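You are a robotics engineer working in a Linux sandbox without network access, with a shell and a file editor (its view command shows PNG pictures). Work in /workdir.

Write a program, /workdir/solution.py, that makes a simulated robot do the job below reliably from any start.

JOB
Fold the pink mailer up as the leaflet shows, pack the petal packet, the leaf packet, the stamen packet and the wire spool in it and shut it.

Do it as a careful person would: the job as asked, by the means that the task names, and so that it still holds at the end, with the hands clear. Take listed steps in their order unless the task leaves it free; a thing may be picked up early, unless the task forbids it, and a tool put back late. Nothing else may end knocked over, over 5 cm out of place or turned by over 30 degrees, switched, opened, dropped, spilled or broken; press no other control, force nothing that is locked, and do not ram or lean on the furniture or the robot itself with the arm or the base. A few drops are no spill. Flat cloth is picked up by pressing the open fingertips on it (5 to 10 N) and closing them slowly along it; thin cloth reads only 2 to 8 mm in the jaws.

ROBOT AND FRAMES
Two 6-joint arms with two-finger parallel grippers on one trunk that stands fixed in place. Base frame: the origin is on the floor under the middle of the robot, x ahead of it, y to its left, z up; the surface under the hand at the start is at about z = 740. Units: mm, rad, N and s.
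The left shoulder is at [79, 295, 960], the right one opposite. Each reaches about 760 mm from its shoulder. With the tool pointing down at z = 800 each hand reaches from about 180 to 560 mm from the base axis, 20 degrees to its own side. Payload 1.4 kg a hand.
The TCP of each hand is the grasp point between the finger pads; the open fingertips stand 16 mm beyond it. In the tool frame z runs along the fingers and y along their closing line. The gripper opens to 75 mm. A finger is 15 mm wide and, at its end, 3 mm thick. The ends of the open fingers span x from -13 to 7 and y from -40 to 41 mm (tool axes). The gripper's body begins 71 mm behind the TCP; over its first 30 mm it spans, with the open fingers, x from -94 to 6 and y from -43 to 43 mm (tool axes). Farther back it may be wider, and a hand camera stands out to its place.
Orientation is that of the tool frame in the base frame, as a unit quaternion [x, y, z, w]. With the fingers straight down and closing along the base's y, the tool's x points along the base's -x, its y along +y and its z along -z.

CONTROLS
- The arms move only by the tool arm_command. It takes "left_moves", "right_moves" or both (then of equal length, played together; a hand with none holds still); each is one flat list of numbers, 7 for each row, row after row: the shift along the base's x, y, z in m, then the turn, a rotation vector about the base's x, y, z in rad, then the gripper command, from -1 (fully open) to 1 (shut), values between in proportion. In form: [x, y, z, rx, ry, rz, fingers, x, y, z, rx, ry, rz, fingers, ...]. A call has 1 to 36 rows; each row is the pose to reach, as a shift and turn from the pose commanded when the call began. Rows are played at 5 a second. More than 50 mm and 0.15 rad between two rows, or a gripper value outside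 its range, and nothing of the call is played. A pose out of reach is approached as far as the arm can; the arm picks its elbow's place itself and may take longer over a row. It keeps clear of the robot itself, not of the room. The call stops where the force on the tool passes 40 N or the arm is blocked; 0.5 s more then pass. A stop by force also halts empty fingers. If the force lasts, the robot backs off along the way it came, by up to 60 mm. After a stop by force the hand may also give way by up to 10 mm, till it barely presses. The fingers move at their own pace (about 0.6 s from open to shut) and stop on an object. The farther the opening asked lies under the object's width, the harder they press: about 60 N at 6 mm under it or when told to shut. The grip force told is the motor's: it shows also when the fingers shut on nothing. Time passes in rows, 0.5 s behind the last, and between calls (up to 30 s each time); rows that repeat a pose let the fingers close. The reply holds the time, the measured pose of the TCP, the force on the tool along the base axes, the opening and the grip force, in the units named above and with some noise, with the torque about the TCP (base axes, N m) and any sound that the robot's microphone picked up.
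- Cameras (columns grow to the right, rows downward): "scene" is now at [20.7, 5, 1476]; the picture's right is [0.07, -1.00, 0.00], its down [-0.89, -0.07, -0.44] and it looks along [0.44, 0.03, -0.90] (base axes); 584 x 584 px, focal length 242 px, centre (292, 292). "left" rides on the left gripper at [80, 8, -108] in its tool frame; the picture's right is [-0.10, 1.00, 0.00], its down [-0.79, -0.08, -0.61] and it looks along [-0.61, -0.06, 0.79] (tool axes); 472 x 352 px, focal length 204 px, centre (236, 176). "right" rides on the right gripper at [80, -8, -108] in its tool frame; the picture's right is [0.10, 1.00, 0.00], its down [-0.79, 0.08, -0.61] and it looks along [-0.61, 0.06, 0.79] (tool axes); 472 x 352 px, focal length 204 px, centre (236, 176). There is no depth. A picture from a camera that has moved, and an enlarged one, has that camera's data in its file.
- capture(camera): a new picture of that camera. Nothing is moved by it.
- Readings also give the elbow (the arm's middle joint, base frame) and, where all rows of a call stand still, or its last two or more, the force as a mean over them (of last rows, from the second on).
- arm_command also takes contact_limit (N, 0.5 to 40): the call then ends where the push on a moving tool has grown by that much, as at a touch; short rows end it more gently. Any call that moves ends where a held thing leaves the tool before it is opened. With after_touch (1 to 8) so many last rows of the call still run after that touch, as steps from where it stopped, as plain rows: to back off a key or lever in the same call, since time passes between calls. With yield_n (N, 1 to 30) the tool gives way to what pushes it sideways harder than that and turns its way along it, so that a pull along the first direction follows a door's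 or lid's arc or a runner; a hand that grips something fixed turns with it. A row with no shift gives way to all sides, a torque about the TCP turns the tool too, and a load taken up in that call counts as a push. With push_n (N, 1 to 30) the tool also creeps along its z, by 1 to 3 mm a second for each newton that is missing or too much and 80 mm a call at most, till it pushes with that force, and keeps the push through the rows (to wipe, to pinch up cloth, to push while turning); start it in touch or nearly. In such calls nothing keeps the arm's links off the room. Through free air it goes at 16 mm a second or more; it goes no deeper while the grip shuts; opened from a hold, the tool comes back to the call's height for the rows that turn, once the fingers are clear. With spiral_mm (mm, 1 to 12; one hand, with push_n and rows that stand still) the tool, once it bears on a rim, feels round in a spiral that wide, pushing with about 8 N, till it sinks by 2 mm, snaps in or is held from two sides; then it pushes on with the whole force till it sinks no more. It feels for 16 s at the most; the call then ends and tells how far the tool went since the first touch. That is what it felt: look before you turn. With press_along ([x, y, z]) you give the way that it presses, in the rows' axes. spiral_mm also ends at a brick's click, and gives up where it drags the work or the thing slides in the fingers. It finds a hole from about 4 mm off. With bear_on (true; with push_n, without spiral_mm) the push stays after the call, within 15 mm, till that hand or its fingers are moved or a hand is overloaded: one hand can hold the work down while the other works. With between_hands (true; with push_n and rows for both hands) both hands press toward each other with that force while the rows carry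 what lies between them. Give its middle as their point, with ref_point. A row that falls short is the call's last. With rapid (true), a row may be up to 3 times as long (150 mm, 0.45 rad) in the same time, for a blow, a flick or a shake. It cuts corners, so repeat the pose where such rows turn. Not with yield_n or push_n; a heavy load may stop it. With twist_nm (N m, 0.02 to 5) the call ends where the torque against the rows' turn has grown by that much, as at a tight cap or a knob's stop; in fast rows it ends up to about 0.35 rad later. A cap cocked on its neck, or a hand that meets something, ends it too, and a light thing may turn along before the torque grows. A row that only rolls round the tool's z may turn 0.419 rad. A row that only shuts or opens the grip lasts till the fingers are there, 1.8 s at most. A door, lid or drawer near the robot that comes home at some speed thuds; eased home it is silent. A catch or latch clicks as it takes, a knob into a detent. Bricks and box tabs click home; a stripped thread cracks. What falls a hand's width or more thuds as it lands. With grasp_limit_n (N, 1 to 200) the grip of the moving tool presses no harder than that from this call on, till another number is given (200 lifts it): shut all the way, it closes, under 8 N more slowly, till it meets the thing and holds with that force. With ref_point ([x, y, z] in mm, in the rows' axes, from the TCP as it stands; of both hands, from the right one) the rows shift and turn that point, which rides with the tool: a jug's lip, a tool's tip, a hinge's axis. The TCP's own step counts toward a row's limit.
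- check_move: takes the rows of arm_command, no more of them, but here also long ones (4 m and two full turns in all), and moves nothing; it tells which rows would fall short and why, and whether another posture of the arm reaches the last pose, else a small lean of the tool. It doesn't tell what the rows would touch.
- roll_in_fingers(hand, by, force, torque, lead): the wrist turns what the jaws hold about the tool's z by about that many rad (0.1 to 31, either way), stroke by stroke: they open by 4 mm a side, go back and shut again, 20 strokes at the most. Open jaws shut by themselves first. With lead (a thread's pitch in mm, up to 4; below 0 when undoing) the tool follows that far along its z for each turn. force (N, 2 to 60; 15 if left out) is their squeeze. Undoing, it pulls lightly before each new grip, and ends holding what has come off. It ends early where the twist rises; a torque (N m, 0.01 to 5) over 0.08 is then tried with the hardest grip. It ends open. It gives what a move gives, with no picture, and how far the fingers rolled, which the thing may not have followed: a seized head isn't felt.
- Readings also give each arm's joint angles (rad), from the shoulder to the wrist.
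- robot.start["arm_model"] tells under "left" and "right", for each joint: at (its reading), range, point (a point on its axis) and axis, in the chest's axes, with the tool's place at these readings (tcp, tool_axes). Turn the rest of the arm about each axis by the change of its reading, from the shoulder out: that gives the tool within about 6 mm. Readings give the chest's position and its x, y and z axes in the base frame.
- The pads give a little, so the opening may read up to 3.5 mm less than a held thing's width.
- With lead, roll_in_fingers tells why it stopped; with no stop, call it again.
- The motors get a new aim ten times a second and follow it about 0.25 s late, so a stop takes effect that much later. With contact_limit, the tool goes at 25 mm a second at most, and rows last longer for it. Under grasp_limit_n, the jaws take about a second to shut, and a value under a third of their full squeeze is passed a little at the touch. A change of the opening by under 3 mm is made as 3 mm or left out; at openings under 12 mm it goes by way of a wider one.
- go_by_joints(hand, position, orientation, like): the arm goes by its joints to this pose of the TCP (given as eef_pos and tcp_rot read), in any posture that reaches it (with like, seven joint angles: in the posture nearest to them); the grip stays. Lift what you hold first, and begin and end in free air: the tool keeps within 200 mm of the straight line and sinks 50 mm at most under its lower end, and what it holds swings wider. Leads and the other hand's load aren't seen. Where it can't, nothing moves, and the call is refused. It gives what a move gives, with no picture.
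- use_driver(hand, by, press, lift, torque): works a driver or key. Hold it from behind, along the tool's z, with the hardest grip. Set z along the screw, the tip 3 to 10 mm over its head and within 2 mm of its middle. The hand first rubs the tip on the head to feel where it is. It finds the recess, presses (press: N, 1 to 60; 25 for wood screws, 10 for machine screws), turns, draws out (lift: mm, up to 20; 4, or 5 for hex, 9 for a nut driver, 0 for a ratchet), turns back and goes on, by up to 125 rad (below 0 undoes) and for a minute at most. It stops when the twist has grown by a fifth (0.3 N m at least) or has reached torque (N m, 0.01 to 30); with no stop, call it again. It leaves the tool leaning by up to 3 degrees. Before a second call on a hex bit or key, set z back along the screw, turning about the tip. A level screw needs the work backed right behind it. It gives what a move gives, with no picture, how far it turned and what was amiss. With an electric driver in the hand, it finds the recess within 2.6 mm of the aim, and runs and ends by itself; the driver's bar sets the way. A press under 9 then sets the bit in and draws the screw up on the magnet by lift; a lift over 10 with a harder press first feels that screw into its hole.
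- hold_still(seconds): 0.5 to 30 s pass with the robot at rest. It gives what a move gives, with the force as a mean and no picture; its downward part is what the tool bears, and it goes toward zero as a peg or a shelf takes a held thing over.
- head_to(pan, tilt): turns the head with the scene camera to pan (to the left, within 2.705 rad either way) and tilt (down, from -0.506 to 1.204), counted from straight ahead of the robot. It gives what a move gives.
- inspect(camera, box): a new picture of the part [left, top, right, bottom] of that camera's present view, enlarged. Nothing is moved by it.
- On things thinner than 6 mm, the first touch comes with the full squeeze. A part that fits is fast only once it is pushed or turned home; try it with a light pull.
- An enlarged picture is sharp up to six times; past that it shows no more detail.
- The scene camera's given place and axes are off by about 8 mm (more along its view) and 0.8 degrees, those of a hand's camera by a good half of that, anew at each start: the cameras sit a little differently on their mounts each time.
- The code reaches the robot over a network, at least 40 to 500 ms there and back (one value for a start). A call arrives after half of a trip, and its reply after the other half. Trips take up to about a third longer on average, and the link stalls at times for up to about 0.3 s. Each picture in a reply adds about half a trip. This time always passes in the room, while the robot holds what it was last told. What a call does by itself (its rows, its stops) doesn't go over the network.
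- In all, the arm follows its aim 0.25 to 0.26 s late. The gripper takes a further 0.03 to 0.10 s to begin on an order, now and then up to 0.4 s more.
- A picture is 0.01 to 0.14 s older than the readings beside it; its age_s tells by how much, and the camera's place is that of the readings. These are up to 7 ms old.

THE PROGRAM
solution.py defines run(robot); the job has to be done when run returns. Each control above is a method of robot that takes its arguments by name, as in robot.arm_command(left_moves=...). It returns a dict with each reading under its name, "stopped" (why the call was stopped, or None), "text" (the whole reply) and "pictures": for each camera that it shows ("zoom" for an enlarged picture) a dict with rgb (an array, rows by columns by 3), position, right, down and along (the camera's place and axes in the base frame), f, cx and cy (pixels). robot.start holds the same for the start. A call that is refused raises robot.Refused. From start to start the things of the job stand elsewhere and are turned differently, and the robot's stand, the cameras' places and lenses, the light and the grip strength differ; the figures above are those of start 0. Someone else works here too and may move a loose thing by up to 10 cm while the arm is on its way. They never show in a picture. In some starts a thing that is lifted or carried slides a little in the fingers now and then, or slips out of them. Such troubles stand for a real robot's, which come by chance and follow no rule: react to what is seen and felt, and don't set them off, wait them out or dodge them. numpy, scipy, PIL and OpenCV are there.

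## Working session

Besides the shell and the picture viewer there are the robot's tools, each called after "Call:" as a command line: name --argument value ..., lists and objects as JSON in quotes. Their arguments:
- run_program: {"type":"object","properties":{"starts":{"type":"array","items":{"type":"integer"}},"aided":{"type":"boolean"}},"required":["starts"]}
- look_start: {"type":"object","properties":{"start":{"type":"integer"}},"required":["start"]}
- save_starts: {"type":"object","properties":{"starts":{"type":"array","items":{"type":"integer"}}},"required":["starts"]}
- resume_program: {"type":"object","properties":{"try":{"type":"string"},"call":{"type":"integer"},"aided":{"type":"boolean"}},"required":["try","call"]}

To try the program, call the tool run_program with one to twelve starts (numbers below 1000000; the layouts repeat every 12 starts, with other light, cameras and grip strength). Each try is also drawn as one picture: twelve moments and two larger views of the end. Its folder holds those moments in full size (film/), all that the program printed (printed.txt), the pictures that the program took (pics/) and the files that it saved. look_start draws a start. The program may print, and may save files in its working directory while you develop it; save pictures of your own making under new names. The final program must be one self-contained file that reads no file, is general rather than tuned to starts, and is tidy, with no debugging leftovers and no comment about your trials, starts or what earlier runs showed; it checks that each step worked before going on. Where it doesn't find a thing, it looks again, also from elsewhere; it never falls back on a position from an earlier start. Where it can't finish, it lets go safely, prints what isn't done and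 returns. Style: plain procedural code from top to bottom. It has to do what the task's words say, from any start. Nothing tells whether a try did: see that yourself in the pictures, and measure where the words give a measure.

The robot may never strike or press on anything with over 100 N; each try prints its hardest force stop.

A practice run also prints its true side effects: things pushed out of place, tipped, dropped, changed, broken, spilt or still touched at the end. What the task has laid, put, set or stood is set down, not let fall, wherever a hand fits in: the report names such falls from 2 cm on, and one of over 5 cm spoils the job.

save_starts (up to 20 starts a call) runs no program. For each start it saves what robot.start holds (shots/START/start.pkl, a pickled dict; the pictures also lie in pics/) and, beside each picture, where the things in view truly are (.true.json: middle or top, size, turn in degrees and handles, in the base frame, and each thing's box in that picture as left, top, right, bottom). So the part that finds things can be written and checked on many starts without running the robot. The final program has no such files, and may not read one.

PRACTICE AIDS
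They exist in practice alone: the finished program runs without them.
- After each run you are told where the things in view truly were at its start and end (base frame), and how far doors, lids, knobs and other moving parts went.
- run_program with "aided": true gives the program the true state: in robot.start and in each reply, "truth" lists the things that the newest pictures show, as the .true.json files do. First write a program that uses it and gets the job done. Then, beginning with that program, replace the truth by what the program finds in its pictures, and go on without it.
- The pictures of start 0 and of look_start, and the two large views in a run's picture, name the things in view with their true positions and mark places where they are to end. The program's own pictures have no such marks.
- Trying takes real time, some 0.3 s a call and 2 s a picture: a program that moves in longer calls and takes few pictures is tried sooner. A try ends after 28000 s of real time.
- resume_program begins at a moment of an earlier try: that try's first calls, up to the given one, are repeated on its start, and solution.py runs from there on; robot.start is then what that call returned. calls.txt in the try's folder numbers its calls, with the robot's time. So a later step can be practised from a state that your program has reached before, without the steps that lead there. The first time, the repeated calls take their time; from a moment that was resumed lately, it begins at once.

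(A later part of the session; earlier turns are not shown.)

```bash
cd /workdir/dev; cat steps.py e17.py
```

```text
def rest(*hands):
    move({h:W(p=V(300,SIDE[h]*330,900),R=hand(),F=(0,0,0),swing=1) for h in hands or HANDS},speed=40)
def rise(h,z):
    """Way point straight above the hand's present place."""
    return W(p=V(*S[h]['p'][:2],max(S[h]['p'][2],TABLE+z)))
def slide_blank(goal):
    """Press two fingertips on the card and carry it to the pose `goal`, by 50 degrees at the most."""
    start=np.array(S['box']); turn=np.clip(wrap(np.degrees(goal[2]-start[2])),-50,50); yaw=start[2]+np.radians(turn)
    pivot=V(0,45,0); c0=B(*pivot); c1=V(goal[0],goal[1],TABLE)+rodr(UP,goal[2])@pivot
    upright=S['ang'].get('back',0)>30
    spot={h:(P(h,150,-5,3) if upright else B(0,15,3)+SIDE[h]*100*cs(90-turn/2)) for h in HANDS}
    R={h:hand(0,SIDE[h]*135,22) for h in HANDS}
    move({h:[W(p=spot[h]+UP*60,R=R[h],g=0,swing=1),W(p=spot[h]+UP*8)] for h in HANDS})
    path={h:[c0+(c1-c0)*t+rot(UP,turn*t)@(spot[h]-c0) for t in np.linspace(0,1,9)] for h in HANDS}
    n=int(max(np.linalg.norm(path[h][1]-path[h][0]) for h in HANDS)/12)+1
    move({h:[W(p=spot[h],n=2),W(F=-UP*3.5,n=2)]+[W(p=b,F=-UP*3.5+1.6*unit(b-a+1e-6),n=n) for a,b in zip(path[h],path[h][1:])]+[W(n=1)] for h in HANDS}); st('slid',*HANDS)
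    move({h:[W(F=(0,0,0),n=2),W(by=UP*50,v=20)] for h in HANDS})
    if 'dry' in S: S['box']=[*(c1-rodr(UP,yaw)@pivot)[:2],yaw]
def place_blank(x,y,lid):
    goal=V(x,y,np.radians(lid-90))
    for _ in range(6):
        if np.linalg.norm(goal[:2]-S['box'][:2])<15 and abs(wrap(psi()-lid))<5: return
        slide_blank(goal); rest(); look('placed')
def arc(hinge,way,t,r,off):
    """(across, height) of a point r mm out on a wall folded by t degrees and `off` mm behind it."""
    c,s=cs(t)[:2]; return hinge+way*(r*c+off*s),1.5+r*s-off*c
def T(az=0,lean_to=0,lean=0): return hand(psi()+az,psi()+lean_to,lean)
def spring(t,length,rest=0):
    """Moment (N mm) of a crease of this length that rests at `rest` degrees and is folded to t."""
    return length*np.radians(np.clip(t-rest,0,17+0.37*max(t-17,0)))
def lower_finger(p,R,g):
    s=np.sign(R[2,1])*g/2; return W(p=p+R[:,1]*s,R=R,g=g,at=[0,-s,0])
def hold(k,p,R,via=(0,0,60),F=16):
    move({k:[W(p=p+D(*via),R=R,g=0,at=(0,0,0),swing=1),W(p=p+UP*3,v=20)]},grasp_limit_n=200)
    move({k:[W(p=p-UP*2,n=2),W(F=-UP*3,n=2),W(F=-UP*F,n=4)]}); st('hold',k)
def front_wall():
    L,Rt=HANDS; pin=B(68,-118-7+75,3)
    def rolled(a,g=75):
        R=rot(D(-1,0),a-2.3)@T(90); return W(p=pin-R[:,1]*np.sign(R[:,1]@D(0,1))*g/2,R=R)
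    w=rolled(0); Rs=T(90,180,68); inner=np.sign(w['R'][:,1]@D(0,1))
    move({Rt:[W(p=w['p']+UP*70,R=w['R'],g=75,swing=1),W(p=w['p']+UP*4,v=20)],L:[W(lower_finger(B(-68,-135,60),Rs,75),swing=1),W(lower_finger(B(-68,-130,8),Rs,75),v=20)]}); st('ready',L,Rt)
    move({Rt:[W(p=w['p'],n=2),W(F=-UP*15,n=3),W(n=1),W(rolled(0,70),g=0,n=6)]},grasp_limit_n=10); st('shut',Rt)
    g=S['last'][Rt+'_opening'] if 'dry' not in S else 66
    move({Rt:[W(rolled(a,g),at=[0,inner*33,0],n=1) for a in(7,14,20)],L:[W(n=4),W(lower_finger(B(-68,-100,8),Rs,75),n=2),W(by=UP*3,n=1)]}); st('under',L,Rt)
    move({Rt:[W(by=D(0,-7,2),g=75,F=(0,0,0),n=4),W(by=D(0,15,50))]}); st('released')
    hold(Rt,B(0,26,3),T(90,-30,25))
    def way(ts,R,g,rest=0):
        return [W(lower_finger(B(-60,*arc(-56.5,-1,t,48,3+(g==0))),R(t),g),F=spring(t,205,rest)/48*D(0,*cs(90-t)[:2]),v=12,ang={'front':t}) for t in ts]
    flat=lambda t:Rs; steep=lambda t:T(90,180,np.clip(180-t,48,55))
    for ts in((25,35,50),(65,80,95)): move({L:way(ts,flat,75)}); st(ts[-1],L,Rt)
    move({L:way((80,65,50),flat,75,50)+[W(lower_finger(B(-60,-125,25),Rs,75)),W(p=B(-60,-125,25),R=steep(0),g=0)]}); st('back',L)
    for ts in((45,65,80,100),(110,120,130),(138,145)): move({L:way(ts,steep,0,50)}); st(ts[-1],L,Rt)
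    zoom(B(0,0,60),400); wait(6); st('held',L,Rt)
    move({L:way((130,115,100,85,70),steep,0,85)+[W(by=D(0,-30,70),ang={})],Rt:[W(n=10),W(F=(0,0,0),n=2),W(by=UP*90,ang={'front':86})]}); st('off')
def front_grip(k,X,t=90,lift=0,F=0):
    """Way point of the hand that has the front wall between its jaws, the wall folded by t degrees."""
    return W(p=B(X,*arc(-56.5,-1,t,24,0))+UP*lift,R=rot(D(1,0),90-t)@T(*S['grip']),at=(0,0,0),F=-UP*F,ang={'skip':1})
def take_front(k,X,*grip):
    S['grip']=grip
    w=front_grip(k,X,min(90,S['ang']['front']+4)); back=-w['R'][:,2]
    move({k:[W(p=w['p']+back*80,R=w['R'],g=60,at=(0,0,0),swing=1),W(p=w['p'],v=20)]})
    move({k:W(g=0,n=5)},grasp_limit_n=40); st('took',k); S['gripX']=unB(where(k)[0])[0]
def box_from_grip(k,t):
    p,R=where(k); y=R[:,1]*np.sign(R[:,1]@D(0,1)); S['box'][2]=np.arctan2(y[1],y[0])-np.pi/2
    S['box'][:2]=(p-D(S['gripX'],arc(-56.5,-1,t,24,0)[0]))[:2]; log('    box from grip',V(*S['box'][:2],np.degrees(S['box'][2])))
def straddle(k,X):
    """Let go of the front wall and pin the floor with the inner finger."""
    R=T(S['grip'][0],0,1); inner=np.sign(R[:,1]@D(0,1))
    move({k:[W(g=56,F=(0,0,0),n=4),W(p=B(X,-56,8),R=R,v=8),W(by=-UP*5,n=2),W(F=-UP*16,at=[0,inner*29,0],n=4)]}); st('hold',k)
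def drop_front(k):
    move({k:[W(F=(0,0,0),n=2),W(g=56,n=3),W(by=-S[k]['R'][:,2]*85,v=20)]})
def back_wall():
    L,Rt=HANDS; no={'skip':1}; X=-15
    take_front(L,X,90); move({L:W(front_grip(L,X,90,110),v=15)})
    S["box"]=[388,48,np.radians(-42-90)]; Rs=T(0,-90,68)
    move({L:W(front_grip(L,X,90,110),v=12)}); st('carried',L)
    move({Rt:[W(lower_finger(B(165,168,70),Rs,75),swing=1),W(lower_finger(B(158,165,6),Rs,75),v=20)]}); st('ready',Rt); 
    move({Rt:[W(lower_finger(B(*p),Rs,75),v=10,ang=no) for p in((112,165,6),(76,160,8))]}); st('under',Rt)
    move({L:W(front_grip(L,X,90),v=15)}); st('put',L); straddle(L,X); zoom(B(0,60,40),450)
    def push(t,r,rest): return (spring(t,205,rest)+24*cs(t)[0])/r*D(0,*cs(90+t)[:2])
    def side(ts,rest=0):
        r=lambda t:np.interp(t,[10,80],[105,80])
        return [W(lower_finger(B(74,*arc(56.5,1,t,r(t),3)),rot(D(1,0),max(0,t-25)*.6)@Rs,75),F=push(t,r(t),rest),v=12,ang={'wingR':15,'back':t}) for t in ts]
    for ts in((20,35,50),(65,80,97)): move({Rt:side(ts)}); st(ts[-1],L,Rt)
    zoom(B(0,0,60),400); wait(2)
    move({Rt:side((80,65,50),55)+[W(by=D(85,0,0),F=(0,0,0),ang={})]}); st('off',Rt); S['ang'].update(back=50,wingR=10,front=75)
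    drop_front(L)
    def behind(ts,rest):
        return [W(p=B(5,*arc(56.5,1,t,92,5)),R=T(45,-45,np.interp(t,[60,85,110,140],[72,64,50,35])),g=0,F=push(t,92,rest)*1.2,v=14,ang={'back':t-3,'lid':9}) for t in ts]
    w=behind([42],99)[0]
    move({Rt:[W(p=B(165,160,60),R=T(30,-60,66),g=0,at=(0,0,0),swing=1),W(p=B(25,185,55),R=w['R']),W(p=w['p'],v=15)],
          L:[W(p=B(-198,-10,90),R=T(0),g=52,at=(0,0,0),swing=1),W(p=B(-198,-10,8),v=20),W(by=-UP*6,n=2),W(F=-UP*20,n=4)]},grasp_limit_n=200); st('behind',L,Rt); zoom(B(0,60,60),450)
    for ts in((55,70,85,100),(110,120,130),(138,146)): move({Rt:behind(ts,47)}); st(ts[-1],L,Rt)
    zoom(B(0,0,60),400); wait(6); st('held',L,Rt)
    move({Rt:behind((135,120,105,90,75),88)+[W(by=D(60,50,10),F=(0,0,0),ang={})]}); st('off',Rt); S['ang'].update(back=88)
    move({L:[W(F=(0,0,0),n=2),W(by=D(-10,0,80))]})
def reachout(R,n,u):
    """How far the shut fingers stand out from their tip along n, over their last u mm."""
    n=R.T@n; return max(abs(n[1])*(3+k/7)+max(6*n[0],-(5+.86*k)*n[0])-k*n[2] for k in(0,u))
def carry(k,X,x,y,lid):
    move({k:W(front_grip(k,X,88,5),n=2)}); S['box']=[x,y,np.radians(lid-90)]
    move({k:[W(front_grip(k,X,88,5),v=14),W(front_grip(k,X,88),n=2),W(F=-UP*8,n=2)]}); S['ang']['front']=88; st('carried',k); box_from_grip(k,88)
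def ear(h,wall):
    s=-SIDE[h]; name=wall+'ear'+h[0].upper(); Y=-86 if wall=='front' else 86
    def way(ts,rest=0,clear=0):
        out=[]
        for t in ts:
            R=H(h,75,90,40) if wall=='front' else H(h,*[np.interp(t,[20,135],e) for e in((15,5),(100,172),(50,45))])
            p=on(name,s*133,Y,0,**{name:t}); n=on(name,s*133,Y,-1,**{name:t})-p
            out.append(W(p=p+n*(1.5+clear+reachout(R,-n,22)),R=R,g=0,at=(0,0,0),F=-n*spring(t,57,rest)/38,v=12,ang={name:t}))
        return out
    w=way([-8],99,10 if wall=='front' else 20)[0]
    move({h:[W(w,by=D(s*60,0,50),swing=1,v=30,ang={}),W(w,by=D(s*30,0,5),ang={}),W(w,v=20,ang={})]},grasp_limit_n=200); st('ready',h)
    for ts in((0,25,50),(70,90),(110,128,138,145)): move({h:way(ts)}); st(ts[-1],h,OTHER[h])
    zoom(B(0,0,40),380); wait(4); st('held',h)
    move({h:way((130,110,90,70),92)+[W(by=D(s*50,-10,30),F=(0,0,0),ang={name:92})]}); S['ang'][name]=92; st('off',h)
def ears(h):
    k=OTHER[h]; X=-SIDE[k]*50
    take_front(k,X,-90*SIDE[k],90*SIDE[k],35); carry(k,X,400,0,0)
    ear(h,'front'); ear(h,'back'); drop_front(k)
def finger(p,R,g,toward):
    """Way point that brings the tip of the finger lying most toward `toward` to p."""
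    s=np.sign(R[:,1]@toward)*g/2; return W(p=p-R[:,1]*s,R=R,g=g,at=[0,s,0])
def side_wall(h):
    k=OTHER[h]; s=-SIDE[h]; X=-s*25; e=h[0].upper(); Y=-8
    take_front(k,X,-90*SIDE[k],90*SIDE[k],35); carry(k,X,400,0,0); down=W(p=S[k]['p'],R=S[k]['R'])
    Rs=H(h,0,90,68); tilt=rot(D(0,-s),7.5); edge=P(k,98,0)
    move({h:[W(lower_finger(P(h,250,Y,70),Rs,75),swing=1),W(lower_finger(P(h,245,Y,8),Rs,75),v=20)],k:[W(F=(0,0,0),n=2),W(p=edge+tilt@(down['p']-edge),R=tilt@down['R'],n=5)]}); st('ready',h,k)
    move({h:W(lower_finger(P(h,195,Y,10),Rs,75),v=12,ang={'skip':1})})
    move({k:[W(down,n=5),W(F=-UP*12,n=3)]}); st('under',h,k)
    def at(o,t,i,r,off):
        a={'outer'+e:o,'top'+e:t,'inner'+e:i}; p=on('inner'+e,s*r,Y,0,**a); n=on('inner'+e,s*r,Y,1,**a)-p
        return p-n*off,n,a
    def lift(ts,rest=0):
        out=[]
        for t in ts:
            p,n,a=at(min(t,90),max(t-90,0),0,195,3); out.append(W(lower_finger(p,Rs,75),F=n*spring(t,115,rest)/97,v=12,ang=a))
        return out
    for ts in((20,35,50),(65,80,90,110)): move({h:lift(ts)}); st(ts[-1],h)
    zoom(P(h,80,0,50),300); wait(3)
    move({h:lift((80,60),50)+[W(by=D(s*60,0,0),F=(0,0,0),ang={'outer'+e:48})]}); st('off',h); S['ang']['outer'+e]=48
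    def over(steps):
        out=[]
        for o,t,i,g,out_lean,F in steps:
            p,n,a=at(o,t,i,207,4); R=rot(D(0,s),out_lean)@H(h,0,180,35)
            out.append(W(finger(p,R,g,D(-s,0)),F=n*F,v=10,ang=a))
        return out
    w=over([(38,0,0,52,38,0)])[0]
    move({h:[W(w,by=D(s*45,0,10),swing=1,v=25,ang={}),W(w,v=15,ang={})]},grasp_limit_n=200); st('ready',h)
    for steps in([(55,0,0,52,32,.3),(72,0,0,52,22,.6),(90,0,0,52,12,1)],[(90,25,15,52,5,2),(90,45,30,52,0,2),(90,60,45,52,0,2)],[(90,75,50,52,0,2),(90,85,55,44,0,2),(90,90,65,34,0,2)],[(90,90,78,26,0,2)]):
        move({h:over(steps)}); st(steps[-1][:3],h); zoom(P(h,80,0,50),300)
    move({h:W(p=P(h,95,Y,24),g=0,F=(0,0,0),at=(0,0,0),n=6,ang={'skip':1})},grasp_limit_n=40); st('pinch',h); zoom(P(h,80,0,50),300)
    move({h:[W(F=-UP*12,n=4,ang={'skip':1}),W(n=4)]}); st('press',h); S['ang'].update({'outer'+e:90,'top'+e:90,'inner'+e:90})
    move({h:[W(F=(0,0,0),n=2),W(g=45,n=3),W(by=-S[h]['R'][:,2]*75,v=20)]}); st('off',h)
    drop_front(k)
def run(robot):
    setup(robot,box=(402,3,-88),front=80,back=68,lid=6,wingR=10,wingL=16,backearL=77,backearR=81,frontearL=75,frontearR=92); S['watch']=['back']
    if 'dry' in S: rest(); st('rest')
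    side_wall('right'); rest(); look('sideR',front=80)
```

```bash
cd /workdir/dev; cat dry.py geo.py opt.py mk.sh lg.sh mont.py vis0.py a9.py; cat cal_const.py | cut -c1-600
```

```text
# dry run of ../solution.py: python3 dry.py [tags to render...]
import sys,pickle
from scipy.spatial import cKDTree
src=open('/workdir/solution.py').read(); exec(src)
g=open('/workdir/dev/geo.py').read().split('\n',1)[1]; exec(g)
class Fake:
    def __init__(s):
        s.start=pickle.load(open('/workdir/shots/0/start.pkl','rb')); s.r={k:v for k,v in s.start.items() if k!='pictures'}; s.r['text']=''; s.t=0; s.n=0
    def arm_command(s,**kw): s.n+=1; return s.r
    def hold_still(s,seconds): s.t+=seconds; return s.r
rb=Fake(); worst={}; ims=[]
def dry(rows):
    for h,rs in rows.items():
        r=rs[-1]; a=S[h]; q=r['qd']-FLEX*grav(a['m'],r['qd'])-BACK*r['s']; p,R=fk(a['m'],q)
        rb.r[h+'_joint angles']=list(np.insert(q,2,0)); rb.r[h+'_eef_pos']=p-R@TIP; rb.r[h+'_tcp_rot']=Rot.from_matrix(R).as_quat(); rb.r[h+'_opening']=r['g']
    rb.t+=len(rs)*.2+.8
    for i in range(len(rs)):
        cur={h:(rows[h][i] if h in rows else S[h]) for h in HANDS}; cl={}; S.pop('rowang',0)
        for h in rows:
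            if 'ang' in rows[h][i]: S['rowang']=rows[h][i]['ang']
        for h in HANDS:
            r=cur[h]; p,R=fk(S[h]['t'],r['qd']); N,Pp=hand_cloud(h,p,R,r['g']); pt=fk(S[h]['t'],r['qd'],True)[3]; cl[h]=(np.vstack([hand_cloud(h,*r['cmd'],r['g'])[1][::3],arm_cloud(S[h]['m'],r['qc'],14)]),np.vstack([Pp[::3],arm_cloud(S[h]['t'],r['qd'],14)]))
            if h not in rows and 'rowang' not in S: continue
            d=plate(h,*r['cmd'],r['g'],pt)
            if d<25: worst[h[0]+' plate']=min(worst.get(h[0]+' plate',99),round(d))
            for k,v in clear(h,p,R,r['g'],S.get('rowang'),lim=2,q=r['qd']).items():
                if 'tip' not in k and not(k=='front/fing' and r['g']<1 and r['F'][2]<-7): worst[h[0]+' '+k]=min(worst.get(h[0]+' '+k,99),v)
        d=min(cKDTree(cl['left'][k]).query(cl['right'][k],distance_upper_bound=60)[0].min() for k in(0,1))
        if d<40: worst['hands']=min(worst.get('hands',99),round(d))
def mark(tag):
    print(tag,'t=%.0f n=%d'%(rb.t,rb.n),dict(worst)); worst.clear()
    if str(tag) in sys.argv[1:]:
        hs=[(h,*fk(S[h]['t'],S[h]['qd']),S[h]['g']) for h in HANDS]
        a=S.get('rowang') or S['ang']; ims.append(np.vstack([render(hs,a,180,55,size=380,scale=.65),render(hs,a,psi()+270,8,size=380,scale=.65)]))
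S['dry']=dry; S['mark']=mark
_e=expand
def expand(h,way,speed):
    out=[]; a=S[h]; keep={k:a[k] for k in('p','R','g','F','qd','at')}
    for w in way:
        rs=_e(h,[w],speed)
        for r in rs:
            if 'ang' in w and r is rs[-1]: last=r['ang']={**S['ang'],**w['ang']}
            elif 'ang' in w: r['ang']={'skip':1}
        a.update({k:rs[-1][k] for k in keep}); out+=rs
    a.update(keep); return out
_c=clear
def clear(h,p,R,g,ang=None,lim=8,q=None): return {} if ang and 'skip' in ang else _c(h,p,R,g,ang,lim,q)
run(rb); mark('end')
if ims: cv2.imwrite('/workdir/v.png',np.hstack(ims))
exec(open('/workdir/dev/lib3.py').read().replace("LOG=open('log.txt','w') if __name__!='__main__' else None","LOG=None")); exec(open('/workdir/dev/cal_const.py').read()); exec(open('/workdir/dev/card.py').read())
M={h:arm_model(AM[0],h) for h in HANDS}
def hand_parts(g,h='left'):
    U=[0,20,28,40,60,75]; XL=[-5,-22,-29,-40,-65,-94]; T=np.interp(U,[0,28,75],[3,7,22]); parts=[]; w=56-g/6
    for s in(1,-1):
        for i in range(5):
            parts.append(('fing' if i else 'tip',[(x,s*(g/2+t),-U[j]) for j in(i,i+1) for x,t in((6,0),(6,T[j]),(XL[j],T[j]*.8),(XL[j],0))]))
    parts.append(('body',[(x,y,-u) for u in(78,105) for x,y in((10,-w),(10,w),(-94,w),(-94,-w))]))
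    parts.append(('wrist',[(x,y,-u) for u in(105,250) for x,y in((-14,-28),(-14,28),(-85,28),(-85,-28))]))
    c=8 if h=='left' else -8
    parts.append(('cam',[(x,c+y,-u) for u in(108,142) for x,y in((98,-13),(98,13),(64,13),(64,-13))]))
    parts.append(('rod',[(x,c*.5+y,-u) for u in(119,129) for x,y in((64,-5),(64,5),(-14,5),(-14,-5))]))
    return [(n,np.array(p,float)) for n,p in parts]
def cloud(c,step=5):
    n=[max(2,int(np.linalg.norm(c[i]-c[0])/step)+2) for i in(1,3,4)]
    a,b,d=np.meshgrid(*[np.linspace(0,1,k) for k in n],indexing='ij'); m=(a%1==0)|(b%1==0)|(d%1==0); a,b,d=a[m,None],b[m,None],d[m,None]
    q=lambda k:(c[k]*(1-a)+c[k+1]*a)*(1-b)+(c[k+3]*(1-a)+c[k+2]*a)*b
    return q(0)*(1-d)+q(4)*d
_C={}
def hand_cloud(h,p,R,g):
    k=(h,round(g))
    if k not in _C:
        ps=[(n,cloud(c)) for n,c in hand_parts(g,h)]; _C[k]=np.array([n for n,c in ps for _ in c]),np.vstack([c for n,c in ps])
    return _C[k][0],p+_C[k][1]@R.T
def tube(a,b,r,step=9):
    d=unit(b-a); u=unit(np.cross(d,V(.3,.5,.81))); v=np.cross(d,u); th=np.linspace(0,6.283,int(6.283*r/step),endpoint=False); ring=np.outer(np.cos(th),u)+np.outer(np.sin(th),v)
    return np.vstack([a+(b-a)*t+ring*r for t in np.linspace(0,1,int(np.linalg.norm(b-a)/step)+2)]+[e+ring*r*k for e in(a,b) for k in(.35,.7)])
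def arm_cloud(m,q,step=9):
    p,R,J,pt=fk(m,q,True); ax=J[3:].T; d=ax[4]*np.sign(ax[4]@(pt[4]-pt[5]))
    return np.vstack([tube(pt[4]-d*5,pt[4]+d*58,32,step),tube(pt[3]-ax[3]*45,pt[3]+ax[3]*45,34,step),tube(pt[3],pt[2],36,step*2),tube(pt[3],pt[4]+d*20,25,step)])
def poly_dist(P,poly):
    poly=np.array(poly,float); d=np.full(len(P),1e9); ins=np.zeros(len(P),bool)
    for a,b in zip(poly,np.roll(poly,-1,0)):
        t=np.clip((P-a)@(b-a)/((b-a)@(b-a)+1e-9),0,1); d=np.minimum(d,np.linalg.norm(P-a-t[:,None]*(b-a),axis=1))
        ins^=((a[1]>P[:,1])!=(b[1]>P[:,1]))&(P[:,0]<(b[0]-a[0])*(P[:,1]-a[1])/(b[1]-a[1]+1e-12)+a[0])
    return np.where(ins,-d,d)
def clear(h,p,R,g,ang=None,lim=8,q=None):
    N,P=hand_cloud(h,p,R,g); out={}
    if q is not None: A=arm_cloud(S[h]['t'],q,6); N=np.r_[N,['arm']*len(A)]; P=np.vstack([P,A])
    for n in PANELS:
        Rp,t=panel_frame(n,S.get('ang',{}) if ang is None else ang,S['box']); Q=(P-t)@Rp; m=abs(Q[:,2])<lim+2
        if not m.any(): continue
        e=poly_dist(Q[m,:2],PANELS[n][3]); z=abs(Q[m,2])-1.5
        d=np.where(z<1.2,np.where(e<0,e,e),np.hypot(np.maximum(e,0),z)); d=np.where((z<1.2)&(e<0)&(N[m]=='tip'),z,d)
        for part in set(N[m][d<lim]): out[n+'/'+part]=round(d[N[m]==part].min())
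    for part in set(N[P[:,2]<TABLE+lim]): out['table/'+part]=round(P[N==part,2].min()-TABLE)
    return out
def reach(h,p,R,q=None):
    m=M[h]; best=None
    for q0 in([q] if q is not None else [])+[m['at']]:
        qq,e,er=ik(m,p,R,q0); e+=er
        if best is None or e<best[1]-.1: best=qq,e
        if e<.5: break
    q,e=best; pt=fk(m,q,True)[3]; mg=np.minimum(q-m['rng'][:,0],m['rng'][:,1]-q)
    return q,e,mg,pt
def plate(h,p,R,g,pt):
    P=hand_cloud(h,p,R,g)[1][::3]; d=lambda P:np.hypot(np.maximum(P[:,0]-160,0),np.maximum(P[:,2]-850,0))
    return d(P).min()
def report(tag,h,p,R,g=0,ang=None,lim=6):
    q,e,mg,pt=reach(h,p,R); j=mg.argmin()
    print(tag,h[0],'OK' if e<1 else 'ERR%.0f'%e,'j%d m%.2f'%(j,mg[j]),'plate%.0f'%plate(h,p,R,g,pt),clear(h,p,R,g,ang,lim))
def render(hands,ang,az=200,el=35,size=480,scale=.8,ctr=None):
    a,e=np.radians(az),np.radians(el); v=V(np.cos(a)*np.cos(e),np.sin(a)*np.cos(e),np.sin(e)); r=unit(np.cross(UP,v)); u=np.cross(v,r); ctr=B(0,0,60) if ctr is None else ctr
    pts=[];col=[]
    for n in PANELS:
        Rp,t=panel_frame(n,ang,S['box']); poly=np.array(PANELS[n][3]); lo,hi=poly.min(0),poly.max(0); G=np.stack(np.meshgrid(np.arange(lo[0],hi[0],1.),np.arange(lo[1],hi[1],1.)),-1).reshape(-1,2)
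        d=poly_dist(G,poly); G=G[d<0]; pts.append(t+np.c_[G,0*G[:,0]]@Rp.T); col.append(np.where(d[d<0,None]>-1.5,V(90,60,130),V(200,170,245)*(.65+.35*abs(Rp[:,2]@unit(V(.3,.5,1))))))
    for h,p,R,g in hands:
        for n,c in hand_parts(g,h):
            P=cloud(c,1.2); pts.append(p+P@R.T); k=V(110,110,110)+(V(60,0,0) if h=='left' else V(0,50,0)); col.append(k*(.55+.6*((P-P.mean(0))@R.T@unit(V(.3,.2,1))/60+.5).clip(0,1))[:,None])
        q,_,_,pt=reach(h,p,R); P=arm_cloud(M[h],q,3); pts.append(P); col.append(P*0+(V(150,110,110) if h=='left' else V(110,150,110))*(.8+.4*np.sin(P[:,2:]/25)))
        for i in range(1,4):
            P=pt[i]+np.linspace(0,1,300)[:,None]*(pt[i+1]-pt[i]); pts.append(P); col.append(np.zeros_like(P))
    P=np.vstack(pts)-ctr; C=np.vstack(col); o=np.argsort(P@v); x=(size/2+scale*P[o]@r).astype(int); y=(size/2-scale*P[o]@u).astype(int); m=(x>=0)&(x<size-1)&(y>=0)&(y<size-1)
    im=np.full((size,size,3),235,np.uint8)
    for dx,dy in((1,0),(0,1),(0,0)): im[y[m]+dy,x[m]+dx]=C[o][m].clip(0,255)
    return im
exec(open('/workdir/dev/geo.py').read())
from scipy.spatial import cKDTree
from scipy.optimize import minimize
def T(az=0,lean_to=0,lean=0): return hand(psi()+az,psi()+lean_to,lean)
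def arc(hinge,way,t,r,off):
    c,s=cs(t)[:2]; return hinge+way*(r*c+off*s),1.5+r*s-off*c
for h in HANDS: S[h]=dict(t=M[h],m=M[h])
def card_tree(ang,skip=()):
    pts=[]
    for n in PANELS:
        if n in skip: continue
        Rp,t=panel_frame(n,ang,S['box']); poly=np.array(PANELS[n][3]); lo,hi=poly.min(0),poly.max(0)
        G=np.stack(np.meshgrid(np.linspace(lo[0],hi[0],int((hi[0]-lo[0])/3)+2),np.linspace(lo[1],hi[1],int((hi[1]-lo[1])/3)+2)),-1).reshape(-1,2)
        G=G[poly_dist(G,poly)<.5]; pts.append(t+np.c_[G,0*G[:,0]]@Rp.T)
    return cKDTree(np.vstack(pts))
def margins(h,p,R,g,tree,other=None,near=30):
    P0=hand_cloud(h,np.zeros(3),np.eye(3),g)[1][::2]; P=p+P0@R.T; u=-P0[:,2]; m=u>near
    w=np.maximum(1,70/u[m])
    q,e,er=solve(h,p,R); mg=np.minimum(q-M[h]['rng'][:,0],M[h]['rng'][:,1]-q)
    A=arm_cloud(M[h],q,14)
    d=dict(arm=tree.query(A,distance_upper_bound=60)[0].min()-3,card=((tree.query(P[m],distance_upper_bound=60)[0]-2.5)*w).min(),table=((P[m,2]-TABLE-3)*w).min(),joint=mg.min()*100-5*(e+er),plate=plate(h,p,R,g,None)-20)
    if other is not None: d['hands']=other.query(np.vstack([P,A]),distance_upper_bound=90)[0].min()-25
    return {k:min(v,50) for k,v in d.items()}
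def other_tree(h,p,R,g): return cKDTree(np.vstack([hand_cloud(h,p,R,g)[1],arm_cloud(M[h],solve(h,p,R)[0])]))
def search(h,p,g,ang,other=None,n=400,top=3,rng=((-180,180),(-180,180),(0,80)),skip=()):
    tree=card_tree(ang,skip); rs=np.random.RandomState(0); out=[]
    pp=p if callable(p) else (lambda R:p)
    def f(x):
        R=T(*x); d=np.array(list(margins(h,pp(R),R,g,tree,other).values())); return np.log(np.exp(-d/3+(-d/3).min()*0).sum()+1e-300)*3 if d.min()>-300 else -d.min()
    X=[[rs.uniform(*r) for r in rng] for _ in range(n)]; X.sort(key=f)
    for x in X[:top]:
        r=minimize(f,x,method='Nelder-Mead',options=dict(maxfev=70,initial_simplex=np.array(x)+np.vstack([np.zeros(3),np.eye(3)*10]))); R=T(*r.x)
        out.append((round(-r.fun),np.round(wrap(r.x)).astype(int).tolist(),{k:round(v) for k,v in margins(h,pp(R),R,g,tree,other).items()}))
    return sorted(out,key=lambda o:-o[0])
def show(tag,h,p,R,g,ang,other=None,skip=()):
    d=margins(h,p,R,g,card_tree(ang,skip),other); print(tag,' '.join('%s%d'%(k[0],v) for k,v in d.items()),end=' | ')
def box(x,y,ps): S['box']=[x,y,np.radians(ps-90)]
def reachout(R,n,u):
    """How far the shut fingers stand out from their tip along n, over their last u mm."""
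    n=R.T@n; return max(abs(n[1])*(3+k/7)+max(6*n[0],-(5+.86*k)*n[0])-k*n[2] for k in(0,u))
def psearch(h,path,other=None,n=250,top=3,rng=((-180,180),(-180,180),(0,70)),g=0):
    trees=[card_tree(a,skip) for _,a,skip in path]; rs=np.random.RandomState(0); out=[]
    def ms(x):
        R=T(*x); L=[]
        for (p,_,_),t in zip(path,trees):
            L.append(margins(h,p(R),R,g,t,other))
            if min(L[-1].values())<-30: break
        return {k:min(m[k] for m in L) for k in L[0]}
    def f(x):
        d=np.array(list(ms(x).values())); return np.log(np.exp(-(d-d.min())/3).sum())*3-d.min()
    X=[[rs.uniform(*r) for r in rng] for _ in range(n)]; X.sort(key=f)
    for x in X[:top]:
        r=minimize(f,x,method='Nelder-Mead',options=dict(maxfev=60,initial_simplex=np.array(x)+np.vstack([np.zeros(3),np.eye(3)*12])))
        out.append((round(-r.fun),np.round(wrap(r.x)).astype(int).tolist(),' '.join('%s%d'%(k[0],v) for k,v in ms(r.x).items())))
    return sorted(out,key=lambda o:-o[0])
#!/bin/bash
cd /workdir/dev; cat "$@" > ../solution.py
#!/bin/bash
d=$(ls -d /workdir/runs/*${1}* | tail -1); cat $d/log.txt $d/printed.txt 2>/dev/null | grep -v '^ *$' | tr -s ' ' | sed 's/\[ /[/g; s/\.0,/,/g; s/\.0\]/]/g' | awk '/^ /{printf "%s",$0;next}{printf "\n%s",$0}'; echo; date
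import sys,glob,os
from PIL import Image,ImageDraw
# mont.py RUN cols size [ids or pattern...]
run=sys.argv[1]
d=sorted(glob.glob('/workdir/runs/*'))[-1] if run=='last' else glob.glob(f'/workdir/runs/{run}*')[0]
cols=int(sys.argv[2]); sz=int(sys.argv[3])
fs=[f for f in sorted(glob.glob(d+'/pics/*.png')) if not os.path.basename(f).startswith('000')]
a=sys.argv[4:]
if a:
    if ':' in a[0]:
        i,j=a[0].split(':'); fs=fs[int(i) if i else None:int(j) if j else None]
    else: fs=[f for f in fs if any((x.isdigit() and int(os.path.basename(f).split('_')[0])==int(x)) or (not x.isdigit() and x in f) for x in a)]
rows=(len(fs)+cols-1)//cols
W=Image.new('RGB',(cols*sz,rows*sz))
for i,f in enumerate(fs):
    m=Image.open(f).convert('RGB'); k=sz/max(m.size); m=m.resize((int(m.size[0]*k),int(m.size[1]*k)),Image.LANCZOS)
    ImageDraw.Draw(m).text((3,3),os.path.basename(f)[:-4],fill=(255,255,0))
    W.paste(m,((i%cols)*sz,(i//cols)*sz))
W.save('/workdir/v.png'); print(d,len(fs))
from scipy.optimize import least_squares
from scipy.ndimage import map_coordinates
HALF=[(10.5,-118),(94.8,-118),(94.8,-116.5),(122,-114.6),(146,-100.8),(146,-63),(142.5,-59.5),(161.2,-57.8),(161.2,-53.8),(227.6,-50.4),(227.6,50.4),(161.2,53.8),(161.2,57.8),(142.5,59.5),(146,63),(146,101.3),(122,115.6),(94.8,117.5),(86.8,122),(99,124.6),(114.2,134.7),(126.8,149),(140.2,168.5),(140.2,203.7),(86.8,222.6),(86.8,229.6),(81.8,229.6),(81.8,266.5),(79.2,276),(72.2,283.6),(62,286.6)]
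OUTLINE=np.array(HALF+[(-x,y) for x,y in HALF[::-1]])
def outline_points(step=4):
    P=[];N=[];I=[]
    for i in range(len(OUTLINE)-1):
        a,b=OUTLINE[i],OUTLINE[i+1]; L=np.linalg.norm(b-a)
        if L<9 or (abs(abs(a[1])-58.6)<1 and abs(abs(b[1])-58.6)<1): continue
        for t in np.arange(3,L-2.9,step):
            p=a+(b-a)*t/L
            if abs(p[0])>227 and 15<abs(p[1])<44: continue
            P.append(p); N.append([(b-a)[1]/L,-(b-a)[0]/L]); I.append(i)
    return np.array(P),np.array(N),np.array(I)
def pinkness(rgb):
    f=cv2.GaussianBlur(rgb.astype(np.float32),(0,0),0.6)+8
    r,b=np.log(f[...,0]/f[...,1]),np.log(f[...,2]/f[...,1])
    m=(r>0.13)&(r<0.5)&(b>-0.17)&(b<0.2)&(f[...,0]>100)&(r-abs(b)>0.12)
    r0,b0=np.median(r[m]),np.median(b[m])
    return b-b0,r-r0,f
def moved(c,x,about=None):
    R=Rot.from_rotvec(x[3:6]).as_matrix(); o=c['position'] if about is None else about
    return dict(c,position=o+R@(c['position']-o)+x[:3],right=R@c['right'],down=R@c['down'],along=R@c['along'])
def to_base(pose,P,z):
    c,s=np.cos(pose[2]),np.sin(pose[2]); P=np.asarray(P,float)
    return np.stack([pose[0]+c*P[...,0]-s*P[...,1],pose[1]+s*P[...,0]+c*P[...,1],np.broadcast_to(z,P.shape[:-1])],-1)
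def find_edges(c,pose,reach):
    P,N,I=outline_points()
    out=to_base([0,0,pose[2]],N,0); top=to_base(pose,P,743.)
    facing=((c['position']-top)*out).sum(1)>0
    X=to_base(pose,P,np.where(facing,740.5,743.))
    uv=proj(c,X); t=proj(c,X+np.cross([0,0,1],out))-uv; n=np.c_[t[:,1],-t[:,0]]; n/=np.linalg.norm(n,axis=1)[:,None]
    n*=np.sign(((proj(c,X+out)-uv)*n).sum(1))[:,None]
    pk,pr,f=pinkness(c['rgb']); s=np.arange(-reach-4,reach+4.01,0.5)
    xy=uv[:,None]+n[:,None]*s[None,:,None]-0.5
    smp=lambda a:map_coordinates(a,[xy[...,1],xy[...,0]],order=1,cval=np.nan)
    k=smp(pk); kr=smp(pr); B=smp(f[...,2]); Rr=smp(f[...,0])
    ok=np.zeros(len(P),bool); d=np.zeros(len(P))
    for i in range(len(P)):
        g=np.nan_to_num((B[i,6:-10]-B[i,10:-6])*(k[i,2:-14]>-0.12)*(abs(kr[i,2:-14])<0.13)*(k[i,14:-2]<-0.25)*(kr[i,14:-2]>-0.16)*(Rr[i,2:-14]>70))
        j=g.argmax()
        if g[j]<15 or (X[i]-c['position'])@c['along']<20: continue
        b=B[i,j+3:j+14]
        if not np.isfinite(b).all(): continue
        w=np.clip(b[:-1]-b[1:],0,None)**2
        d[i]=(w*(s[j+3:j+13]+.25)).sum()/w.sum(); ok[i]=True
    return X[ok],(uv+n*d[:,None])[ok],n[ok],I[ok]
def fit_camera(c,pose,reaches=(24,16,8,4,3)):
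    x=np.zeros(6)
    for reach in reaches:
        X,uv,n,I=find_edges(moved(c,x),pose,reach)
        res=lambda x:np.r_[((proj(moved(c,x),X)-uv)*n).sum(1),x[:3]/20,x[3:]/0.1]
        x=least_squares(res,x,loss='soft_l1' if reach>8 else 'cauchy',f_scale=reach/8,x_scale=[1,1,1,.005,.005,.005]).x
    r=res(x)[:-6]
    return x,r,X,uv,I
exec(open('a8.py').read().split('for s,(am,L)')[0])
import json
FLEX=0.125/KP; BACK=-0.0017
out={}
for s,(am,L) in cal.items():
  out[s]={}
  for h in HANDS:
    m=arm_model({'arm_model':am},h); D=[]
    for l in L:
        if l['tag']=='scene': out[s]['scene']=np.round(l['x'],4).tolist()
        if l['tag']!=h: continue
        p,R=l['r']; q,e=ik(m,p,R,m['at']); c=l['c']; c2=moved(c,l['x'])
        A=lambda c:Rot.from_matrix(np.c_[c['right'],c['down'],c['along']]).as_matrix()
        D.append((q,R.T@(c['position']-p),R.T@A(c),c2['position'],A(c2),grav(m,q),l['s']))
    def res(x,full=False):
        o=[]
        for q,t,Rc,pc,Ac,g,sg in D:
            p,R=fk(m,q+x[:6]+FLEX*g+BACK*sg)
            Rb=Rot.from_rotvec(x[15:18]).as_matrix(); p=Rb@(p-m['pt'][0])+m['pt'][0]+x[12:15]; R=Rb@R
            dp=p+R@(t+x[6:9])-pc; dr=rvec(R@Rot.from_rotvec(x[9:12]).as_matrix()@Rc@Ac.T)
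            o.append(np.r_[dp+np.cross(dr,-R@t),np.degrees(dr)*2.5])
        if full: return np.array(o)
        return np.r_[np.ravel(o),x[:6]/.1,x[6:9]/4,x[9:12]/.008,x[12:15]/20,x[15:]/.03]
    x=least_squares(res,np.zeros(18),x_scale='jac').x; r=res(x,True)
    print(s,h,np.sqrt((r**2).mean(0)),x[6:9]); out[s][h]=np.round(x,4).tolist()
open('/tmp/cal_const.py','w').write('CAL='+json.dumps(out).replace('"0"','0').replace('"5"','5')+'\n')
# finger pictures
x=np.array(out[0]['left']); am=cal[0][0]; m=arm_model({'arm_model':am},'left'); ims=[]
for name,tip,R0,rv,axes,off in(('003',[331.6,60.5,992.7],frame([0,-1,0],[0,0,1]),[.2,3.3,1.5],0,-37.5),('003',[331.6,60.5,992.7],frame([0,-1,0],[0,0,1]),[.2,3.3,1.5],0,40),('008',[326.9,58.8,998.2],frame([0,-1,0],[1,0,0]),[.1,-.1,.2],1,0)):
    R=Rot.from_rotvec(np.radians(rv)).as_matrix()@R0; q,e=ik(m,np.array(tip),R,m['at']); p,R=fk(m,q+x[:6]+FLEX*grav(m,q))
    Rb=Rot.from_rotvec(x[15:18]).as_matrix(); p=Rb@(p-m['pt'][0])+m['pt'][0]+x[12:15]; R=Rb@R
    c={k:np.array(v) for k,v in json.load(open(f'../runs/003_start0/pics/{name}_zoom.json')).items()}; c=moved(c,np.array(out[0]['scene']))
    im=cv2.imread(f'../runs/003_start0/pics/{name}_zoom.png'); k=3
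    U,Z=np.meshgrid(np.arange(-100,100,1/k),np.arange(-150,15,1/k)); T=np.zeros(U.shape+(3,)); T[...,axes]=U; T[...,1-axes]=off; T[...,2]=Z
    uv=proj(c,p+T@R.T).astype(np.float32)-.5; o=cv2.remap(im,uv[...,0],uv[...,1],cv2.INTER_CUBIC); o=np.clip(o*1.5,0,255).astype(np.uint8)
    for u in range(-100,100,20): cv2.line(o,((u+100)*k,0),((u+100)*k,600),(0,255,255) if u==0 else (120,120,0))
    for z in range(-140,15,20): cv2.line(o,(0,(z+150)*k),(600,(z+150)*k),(0,255,255) if z==0 else (120,120,0))
    ims.append(o)
cv2.imwrite('../v.png',np.hstack(ims))
CAL={0: {"scene": [-12.3842, 7.0498, -4.6258, -0.0102, -0.0153, -0.011], "left": [-0.005, -0.0111, 0.0107, -0.025, -0.0227, -0.0125, -2.7725, -0.2947, 0.4624, 0.0016, 0.0048, 0.0002, -0.8115, 1.4345, -2.4612, 0.0003, -0.0205, 0.0004], "right": [-0.0071, -0.0078, -0.0145, 0.0086, -0.0014, -0.0034, -2.7595, -0.5677, 0.9155, 0.0063, 0.0024, 0.0003, -3.7152, 3.0674, -9.4602, 0.0028, -0.0244, -0.0006]}, 5: {"scene": [-3.5535, -9.7439, -16.9098, 0.0199, 0.0032, -0.0004], "left": [-0.0101, -0.0064, -0.0038, -0.1066, -0.0117, 0.0119, 1.446, 0.2544, -2.1879, 0.0008, -0.0024, -0.0001, -25.0927, -2.743, 
AM={0: {'arm_model': {'left': {'at': [0.24347, 0.18047, 0.0, 1.74952, 1.21073, 1.58005, 0.23562], 'range': [[-2.58309, 3.01942], [-1.53589, 2.05949], [0.0, 0.0], [0.03491, 3.05433], [-1.53589, 1.53589], [0.03491, 3.10669], [-2.05949, 2.05949]], 'point': [[60.0, 300.0, -40.9], [79.4, 295.2, 0.0], [79.4, 295.2, 0.0], [125.4, 283.7, 259.7], [368.5, 223.3, 229.8], [406.9, 213.8, 155.8], [368.6, 223.7, 120.5]], 'axis': [[0.0, 0.0, -1.0], [0.2411, 0.9705, 0.0], [0.0, 0.0, 0.0], [0.2411, 0.9705, 0.0], [0.2411, 0.9705, 0.0], [0.9705, -0.2411, 0.0008], [-0.0031, -0.0089, 1.0]], 'slides': [False, False,
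```

View /workdir/start0/pics/000_scene.png

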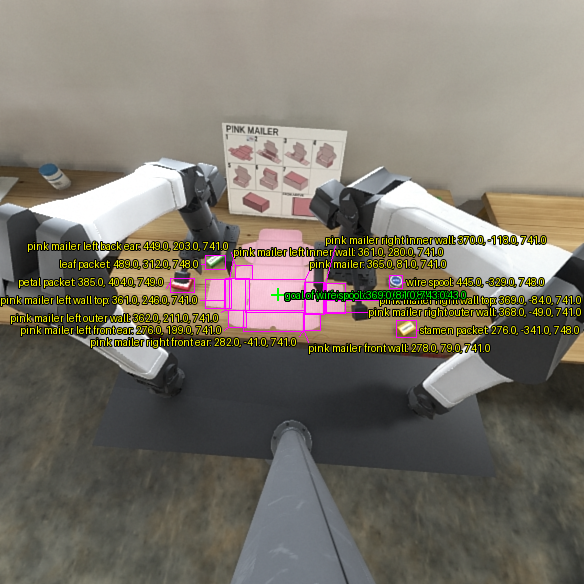

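```bash
cd /workdir/dev; sed -i 's/X=-s\*25; e=h\[0\]/X=-s*38; e=h[0]/' steps.py; ./mk.sh lib3.py cal_const.py card.py devlib.py steps.py e17.py; python3 dry.py ready "(90, 60, 45)" pinch
```

```text
rest t=3 n=1 {}
took t=10 n=3 {'l front/fing': -25}
carried t=13 n=5 {'l front/fing': -25}
    box from grip [399.8  -0.  -90. ]
ready t=18 n=6 {'l front/fing': -25}
under t=22 n=8 {'l front/fing': -25}
50 t=26 n=9 {'r innerR/fing': -13}
110 t=30 n=10 {}
off t=37 n=11 {}
ready t=41 n=12 {}
(90, 0, 0) t=46 n=13 {'r innerR/fing': -8}
(90, 60, 45) t=49 n=14 {'hands': 36}
(90, 90, 65) t=51 n=15 {'hands': 36}
(90, 90, 78) t=52 n=16 {}
pinch t=54 n=17 {}
press t=57 n=18 {'r frontearR/fing': -18}
off t=60 n=19 {'r outerR/fing': -27, 'r topR/fing': -3, 'r innerR/fing': -27, 'r frontearR/fing': -18}
end t=67 n=21 {'l front/fing': -25}
```

Call:
resume_program --try "027_start0" --call 149 --aided true

```text
start 0: the program ran to its end; ended at 464 s after 31 calls; force stops 0; side effects: none; picture: runs/028_start0/film.png
truly, at the start (base frame, mm): pink mailer middle [365.0, 81.0, 741.0], turned -89.0 degrees; petal packet middle [385.0, 404.0, 749.0], turned -99.0 degrees; pink mailer inside top [369.0, 81.0, 743.0], turned -89.0 degrees; leaf packet middle [489.0, 312.0, 748.0], turned 140.0 degrees; stamen packet middle [276.0, -341.0, 748.0], turned 123.0 degrees; wire spool middle [445.0, -329.0, 748.0], turned -89.0 degrees; pink mailer left outer wall middle [362.0, 211.0, 741.0], turned to -0.0 degrees (shut 90.0, open 0.0); pink mailer left wall top middle [361.0, 246.0, 741.0], turned to 0.0 degrees (shut 90.0, open 0.0); pink mailer left front ear middle [276.0, 199.0, 741.0], turned to -0.0 degrees (shut 90.0, open 0.0); pink mailer left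 inner wall middle [361.0, 280.0, 741.0], turned to 0.0 degrees (shut 90.0, open 0.0); pink mailer left back ear middle [449.0, 203.0, 741.0], turned to 0.0 degrees (shut 90.0, open 0.0); pink mailer right front ear middle [282.0, -41.0, 741.0], turned to -0.0 degrees (shut 90.0, open 0.0); pink mailer front wall middle [278.0, 79.0, 741.0], turned to 0.0 degrees (shut 90.0, open 0.0); pink mailer right wall top middle [369.0, -84.0, 741.0], turned to 0.0 degrees (shut 90.0, open 0.0); pink mailer right outer wall middle [368.0, -49.0, 741.0], turned to -0.0 degrees (shut 90.0, open 0.0); pink mailer right inner wall middle [370.0, -118.0, 741.0], turned to 0.0 degrees (shut 90.0, open 0.0)
truly, at the end (base frame, mm): pink mailer middle [404.0, 4.0, 741.0], turned -89.0 degrees; petal packet middle [385.0, 404.0, 749.0], turned -99.0 degrees; pink mailer inside top [408.0, 4.0, 743.0], turned -89.0 degrees; leaf packet middle [489.0, 312.0, 748.0], turned 140.0 degrees; stamen packet middle [276.0, -341.0, 748.0], turned 123.0 degrees; wire spool middle [447.0, -281.0, 748.0], turned -90.0 degrees; pink mailer left inner wall middle [402.0, 203.0, 743.0], turned to -0.0 degrees (shut 90.0, open 0.0); pink mailer right wall top middle [405.0, -134.0, 794.0], turned to 29.8 degrees (shut 90.0, open 0.0); pink mailer left wall top middle [402.0, 169.0, 742.0], turned to 0.0 degrees (shut 90.0, open 0.0); pink mailer right inner wall middle [405.0, -109.0, 815.0], turned to 65.5 degrees (shut 90.0, open 0.0); pink mailer left front ear middle [365.0, 105.0, 775.0], turned to 75.4 degrees (shut 90.0, open 0.0); pink mailer left outer wall middle [403.0, 134.0, 742.0], turned to 0.8 degrees (shut 90.0, open 0.0); pink mailer right outer wall middle [405.0, -114.0, 766.0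], turned to 51.4 degrees (shut 90.0, open 0.0); pink mailer right front ear middle [368.0, -91.0, 775.0], turned to 92.3 degrees (shut 90.0, open 0.0); pink mailer left lid wing middle [488.0, 114.0, 856.0], turned to 15.8 degrees (shut 90.0, open 0.0); pink mailer right lid wing middle [494.0, -105.0, 855.0], turned to 6.7 degrees (shut 90.0, open 0.0)
truly, parts that move: pink mailer left outer wall turns from 90 (shut) to 0 (open) degrees: -0 at the start, -0 to 7.1 on the way, 0.8 at the end; pink mailer left wall top turns from 90 (shut) to 0 (open) degrees: 0 at the start, 0 to 0 on the way, 0 at the end; pink mailer left front ear turns from 90 (shut) to 0 (open) degrees: -0 at the start, -1.1 to 158.7 on the way, 75.4 at the end; pink mailer left inner wall turns from 90 (shut) to 0 (open) degrees: 0 at the start, 0 to 0 on the way, -0 at the end; pink mailer left back ear turns from 90 (shut) to 0 (open) degrees: 0 at the start, -6.5 to 135 on the way, 76.9 at the end; pink mailer right front ear turns from 90 (shut) to 0 (open) degrees: -0 at the start, -1.1 to 157.9 on the way, 92.3 at the end; pink mailer front wall turns from 90 (shut) to 0 (open) degrees: 0 at the start, 0 to 89.2 on the way, 80.4 at the end; pink mailer right wall top turns from 90 (shut) to 0 (open) degrees: 0 at the start, 0 to 59.2 on the way, 29.8 at the end
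```

```bash
cd /workdir; dev/lg.sh; python3 dev/mont.py last 4 380
```

```text
took l at [-35.4 -55.9 25.5] err [2.6 3.1 0.1] rot0 F [-0.6 -0.4 1.7] W3 op 2.2 front=84 frontearL=75 backearL=77 back=69 frontearR=92 backearR=81 lid=4 [([408, 5, 742], -87, 0)]
carried l at [-38.5 -54.9 25.8] err [-0.5 2.4 0.3] rot1 F [0.1 -0.2 -8.1] W12 op 2.2 front=87 back=70 [([403, 5, 742], -90, 0)] box from grip [402.4 3. -90. ]
ready r at [230.1 -7.2 47.6] err [-0.8 0.8 4.9] rot0 F [0.3 0.4 -0.5] W6 op 74.5
ready l at [-40.1 -57.6 34. ] err [-1.3 2.1 0.5] rot1 F [0.5 -0.1 -0. ] W4 op 2.2 outerL=7 back=70 [([402, 6, 754], -90, 7)]
under r at [182.2 -7.4 47. ] err [1.3 0.6 2.2] rot0 F [-1.2 0.3 -0.8] W4 op 74.5
under l at [-35.7 -58.9 24.3] err [-0.8 0.9 -1.2] rot1 F [0.2 0.1 -12.5] W12 op 2.2 innerR=3 topR=4 outerR=8 outerL=1 back=70 [([404, 4, 742], -90, 0)]
50 r at [149.7 -8.9 105.4] err [1. -0.9 -3. ] rot1 F [-0.6 0.1 1.3] W5 op 74.8 outerR=44 wingR=7 
110 r at [77. -9.6 130.7] err [1.5 -1.6 -1.3] rot0 F [-2.5 0.7 -0.4] W6 op 74.6 innerR=5 topR=6 outerR=90 backearR=91 
off r at [194.7 -5.4 119.4] err [-0.5 2.6 0.8] rot1 F [0.5 -0.7 0.2] W5 op 74.6 innerR=1 topR=1 back=70 outerR=49 [([404, 4, 742], -89, 0)]
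ready r at [207.2 -10.4 46.9] err [0.3 -2.4 -2.4] rot1 F [-0.4 0.3 -0.4] W3 op 51.7 back=70 backearR=81 
(90, 0, 0) r at [123.9 -4.8 106.5] err [-3.9 3.2 1.7] rot1 F [-0.1 -0.8 0.7] W4 op 51.7 innerR=3 topR=3 outerR=90 backearR=89 
(90, 60, 45) r at [79.8 -4.8 65.6] err [0.1 3.2 4. ] rot1 F [0.7 -0.5 -1.9] W4 op 51.7 topR=59 innerR=36 backearR=100 [([404, 4, 741], -89, 0)]
(90, 90, 65) r at [84.3 -1.4 46.3] err [-4.1 6.6 15.5] rot2 F [1. 3.2 -8.5] W13 op 34.0 topR=40 innerR=92 backearR=91 
(90, 90, 78) r at [87.1 0.4 44.2] err [-5.4 8.4 17.1] rot3 F [1. 3.7 -9. ] W16 op 28.1 topR=31 innerR=108 backearR=89 
pinch r at [86.1 -0.2 43.9] err [-8.9 7.8 19.9] rot3 F [-1.4 5.8 -11.7] W18 op 27.6 topR=28 innerR=112 
press r at [86.7 -2.7 38.8] err [-8.3 5.3 14.8] rot2 F [-1.3 5.2 -22.7] W26 op 27.3
off r at [92.7 -49.8 86.8] err [-2.3 1.2 1.4] rot1 F [0.3 -0. -0.2] W4 op 45.4 innerR=66 topR=30 outerR=51 backearR=81 back=71 [([404, 4, 742], -89, 0)] LOOK sideR call 21 t=0 wingL=16 [([404, 4, 741], -89, 0)]
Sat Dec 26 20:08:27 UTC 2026
/workdir/runs/028_start0 9
```

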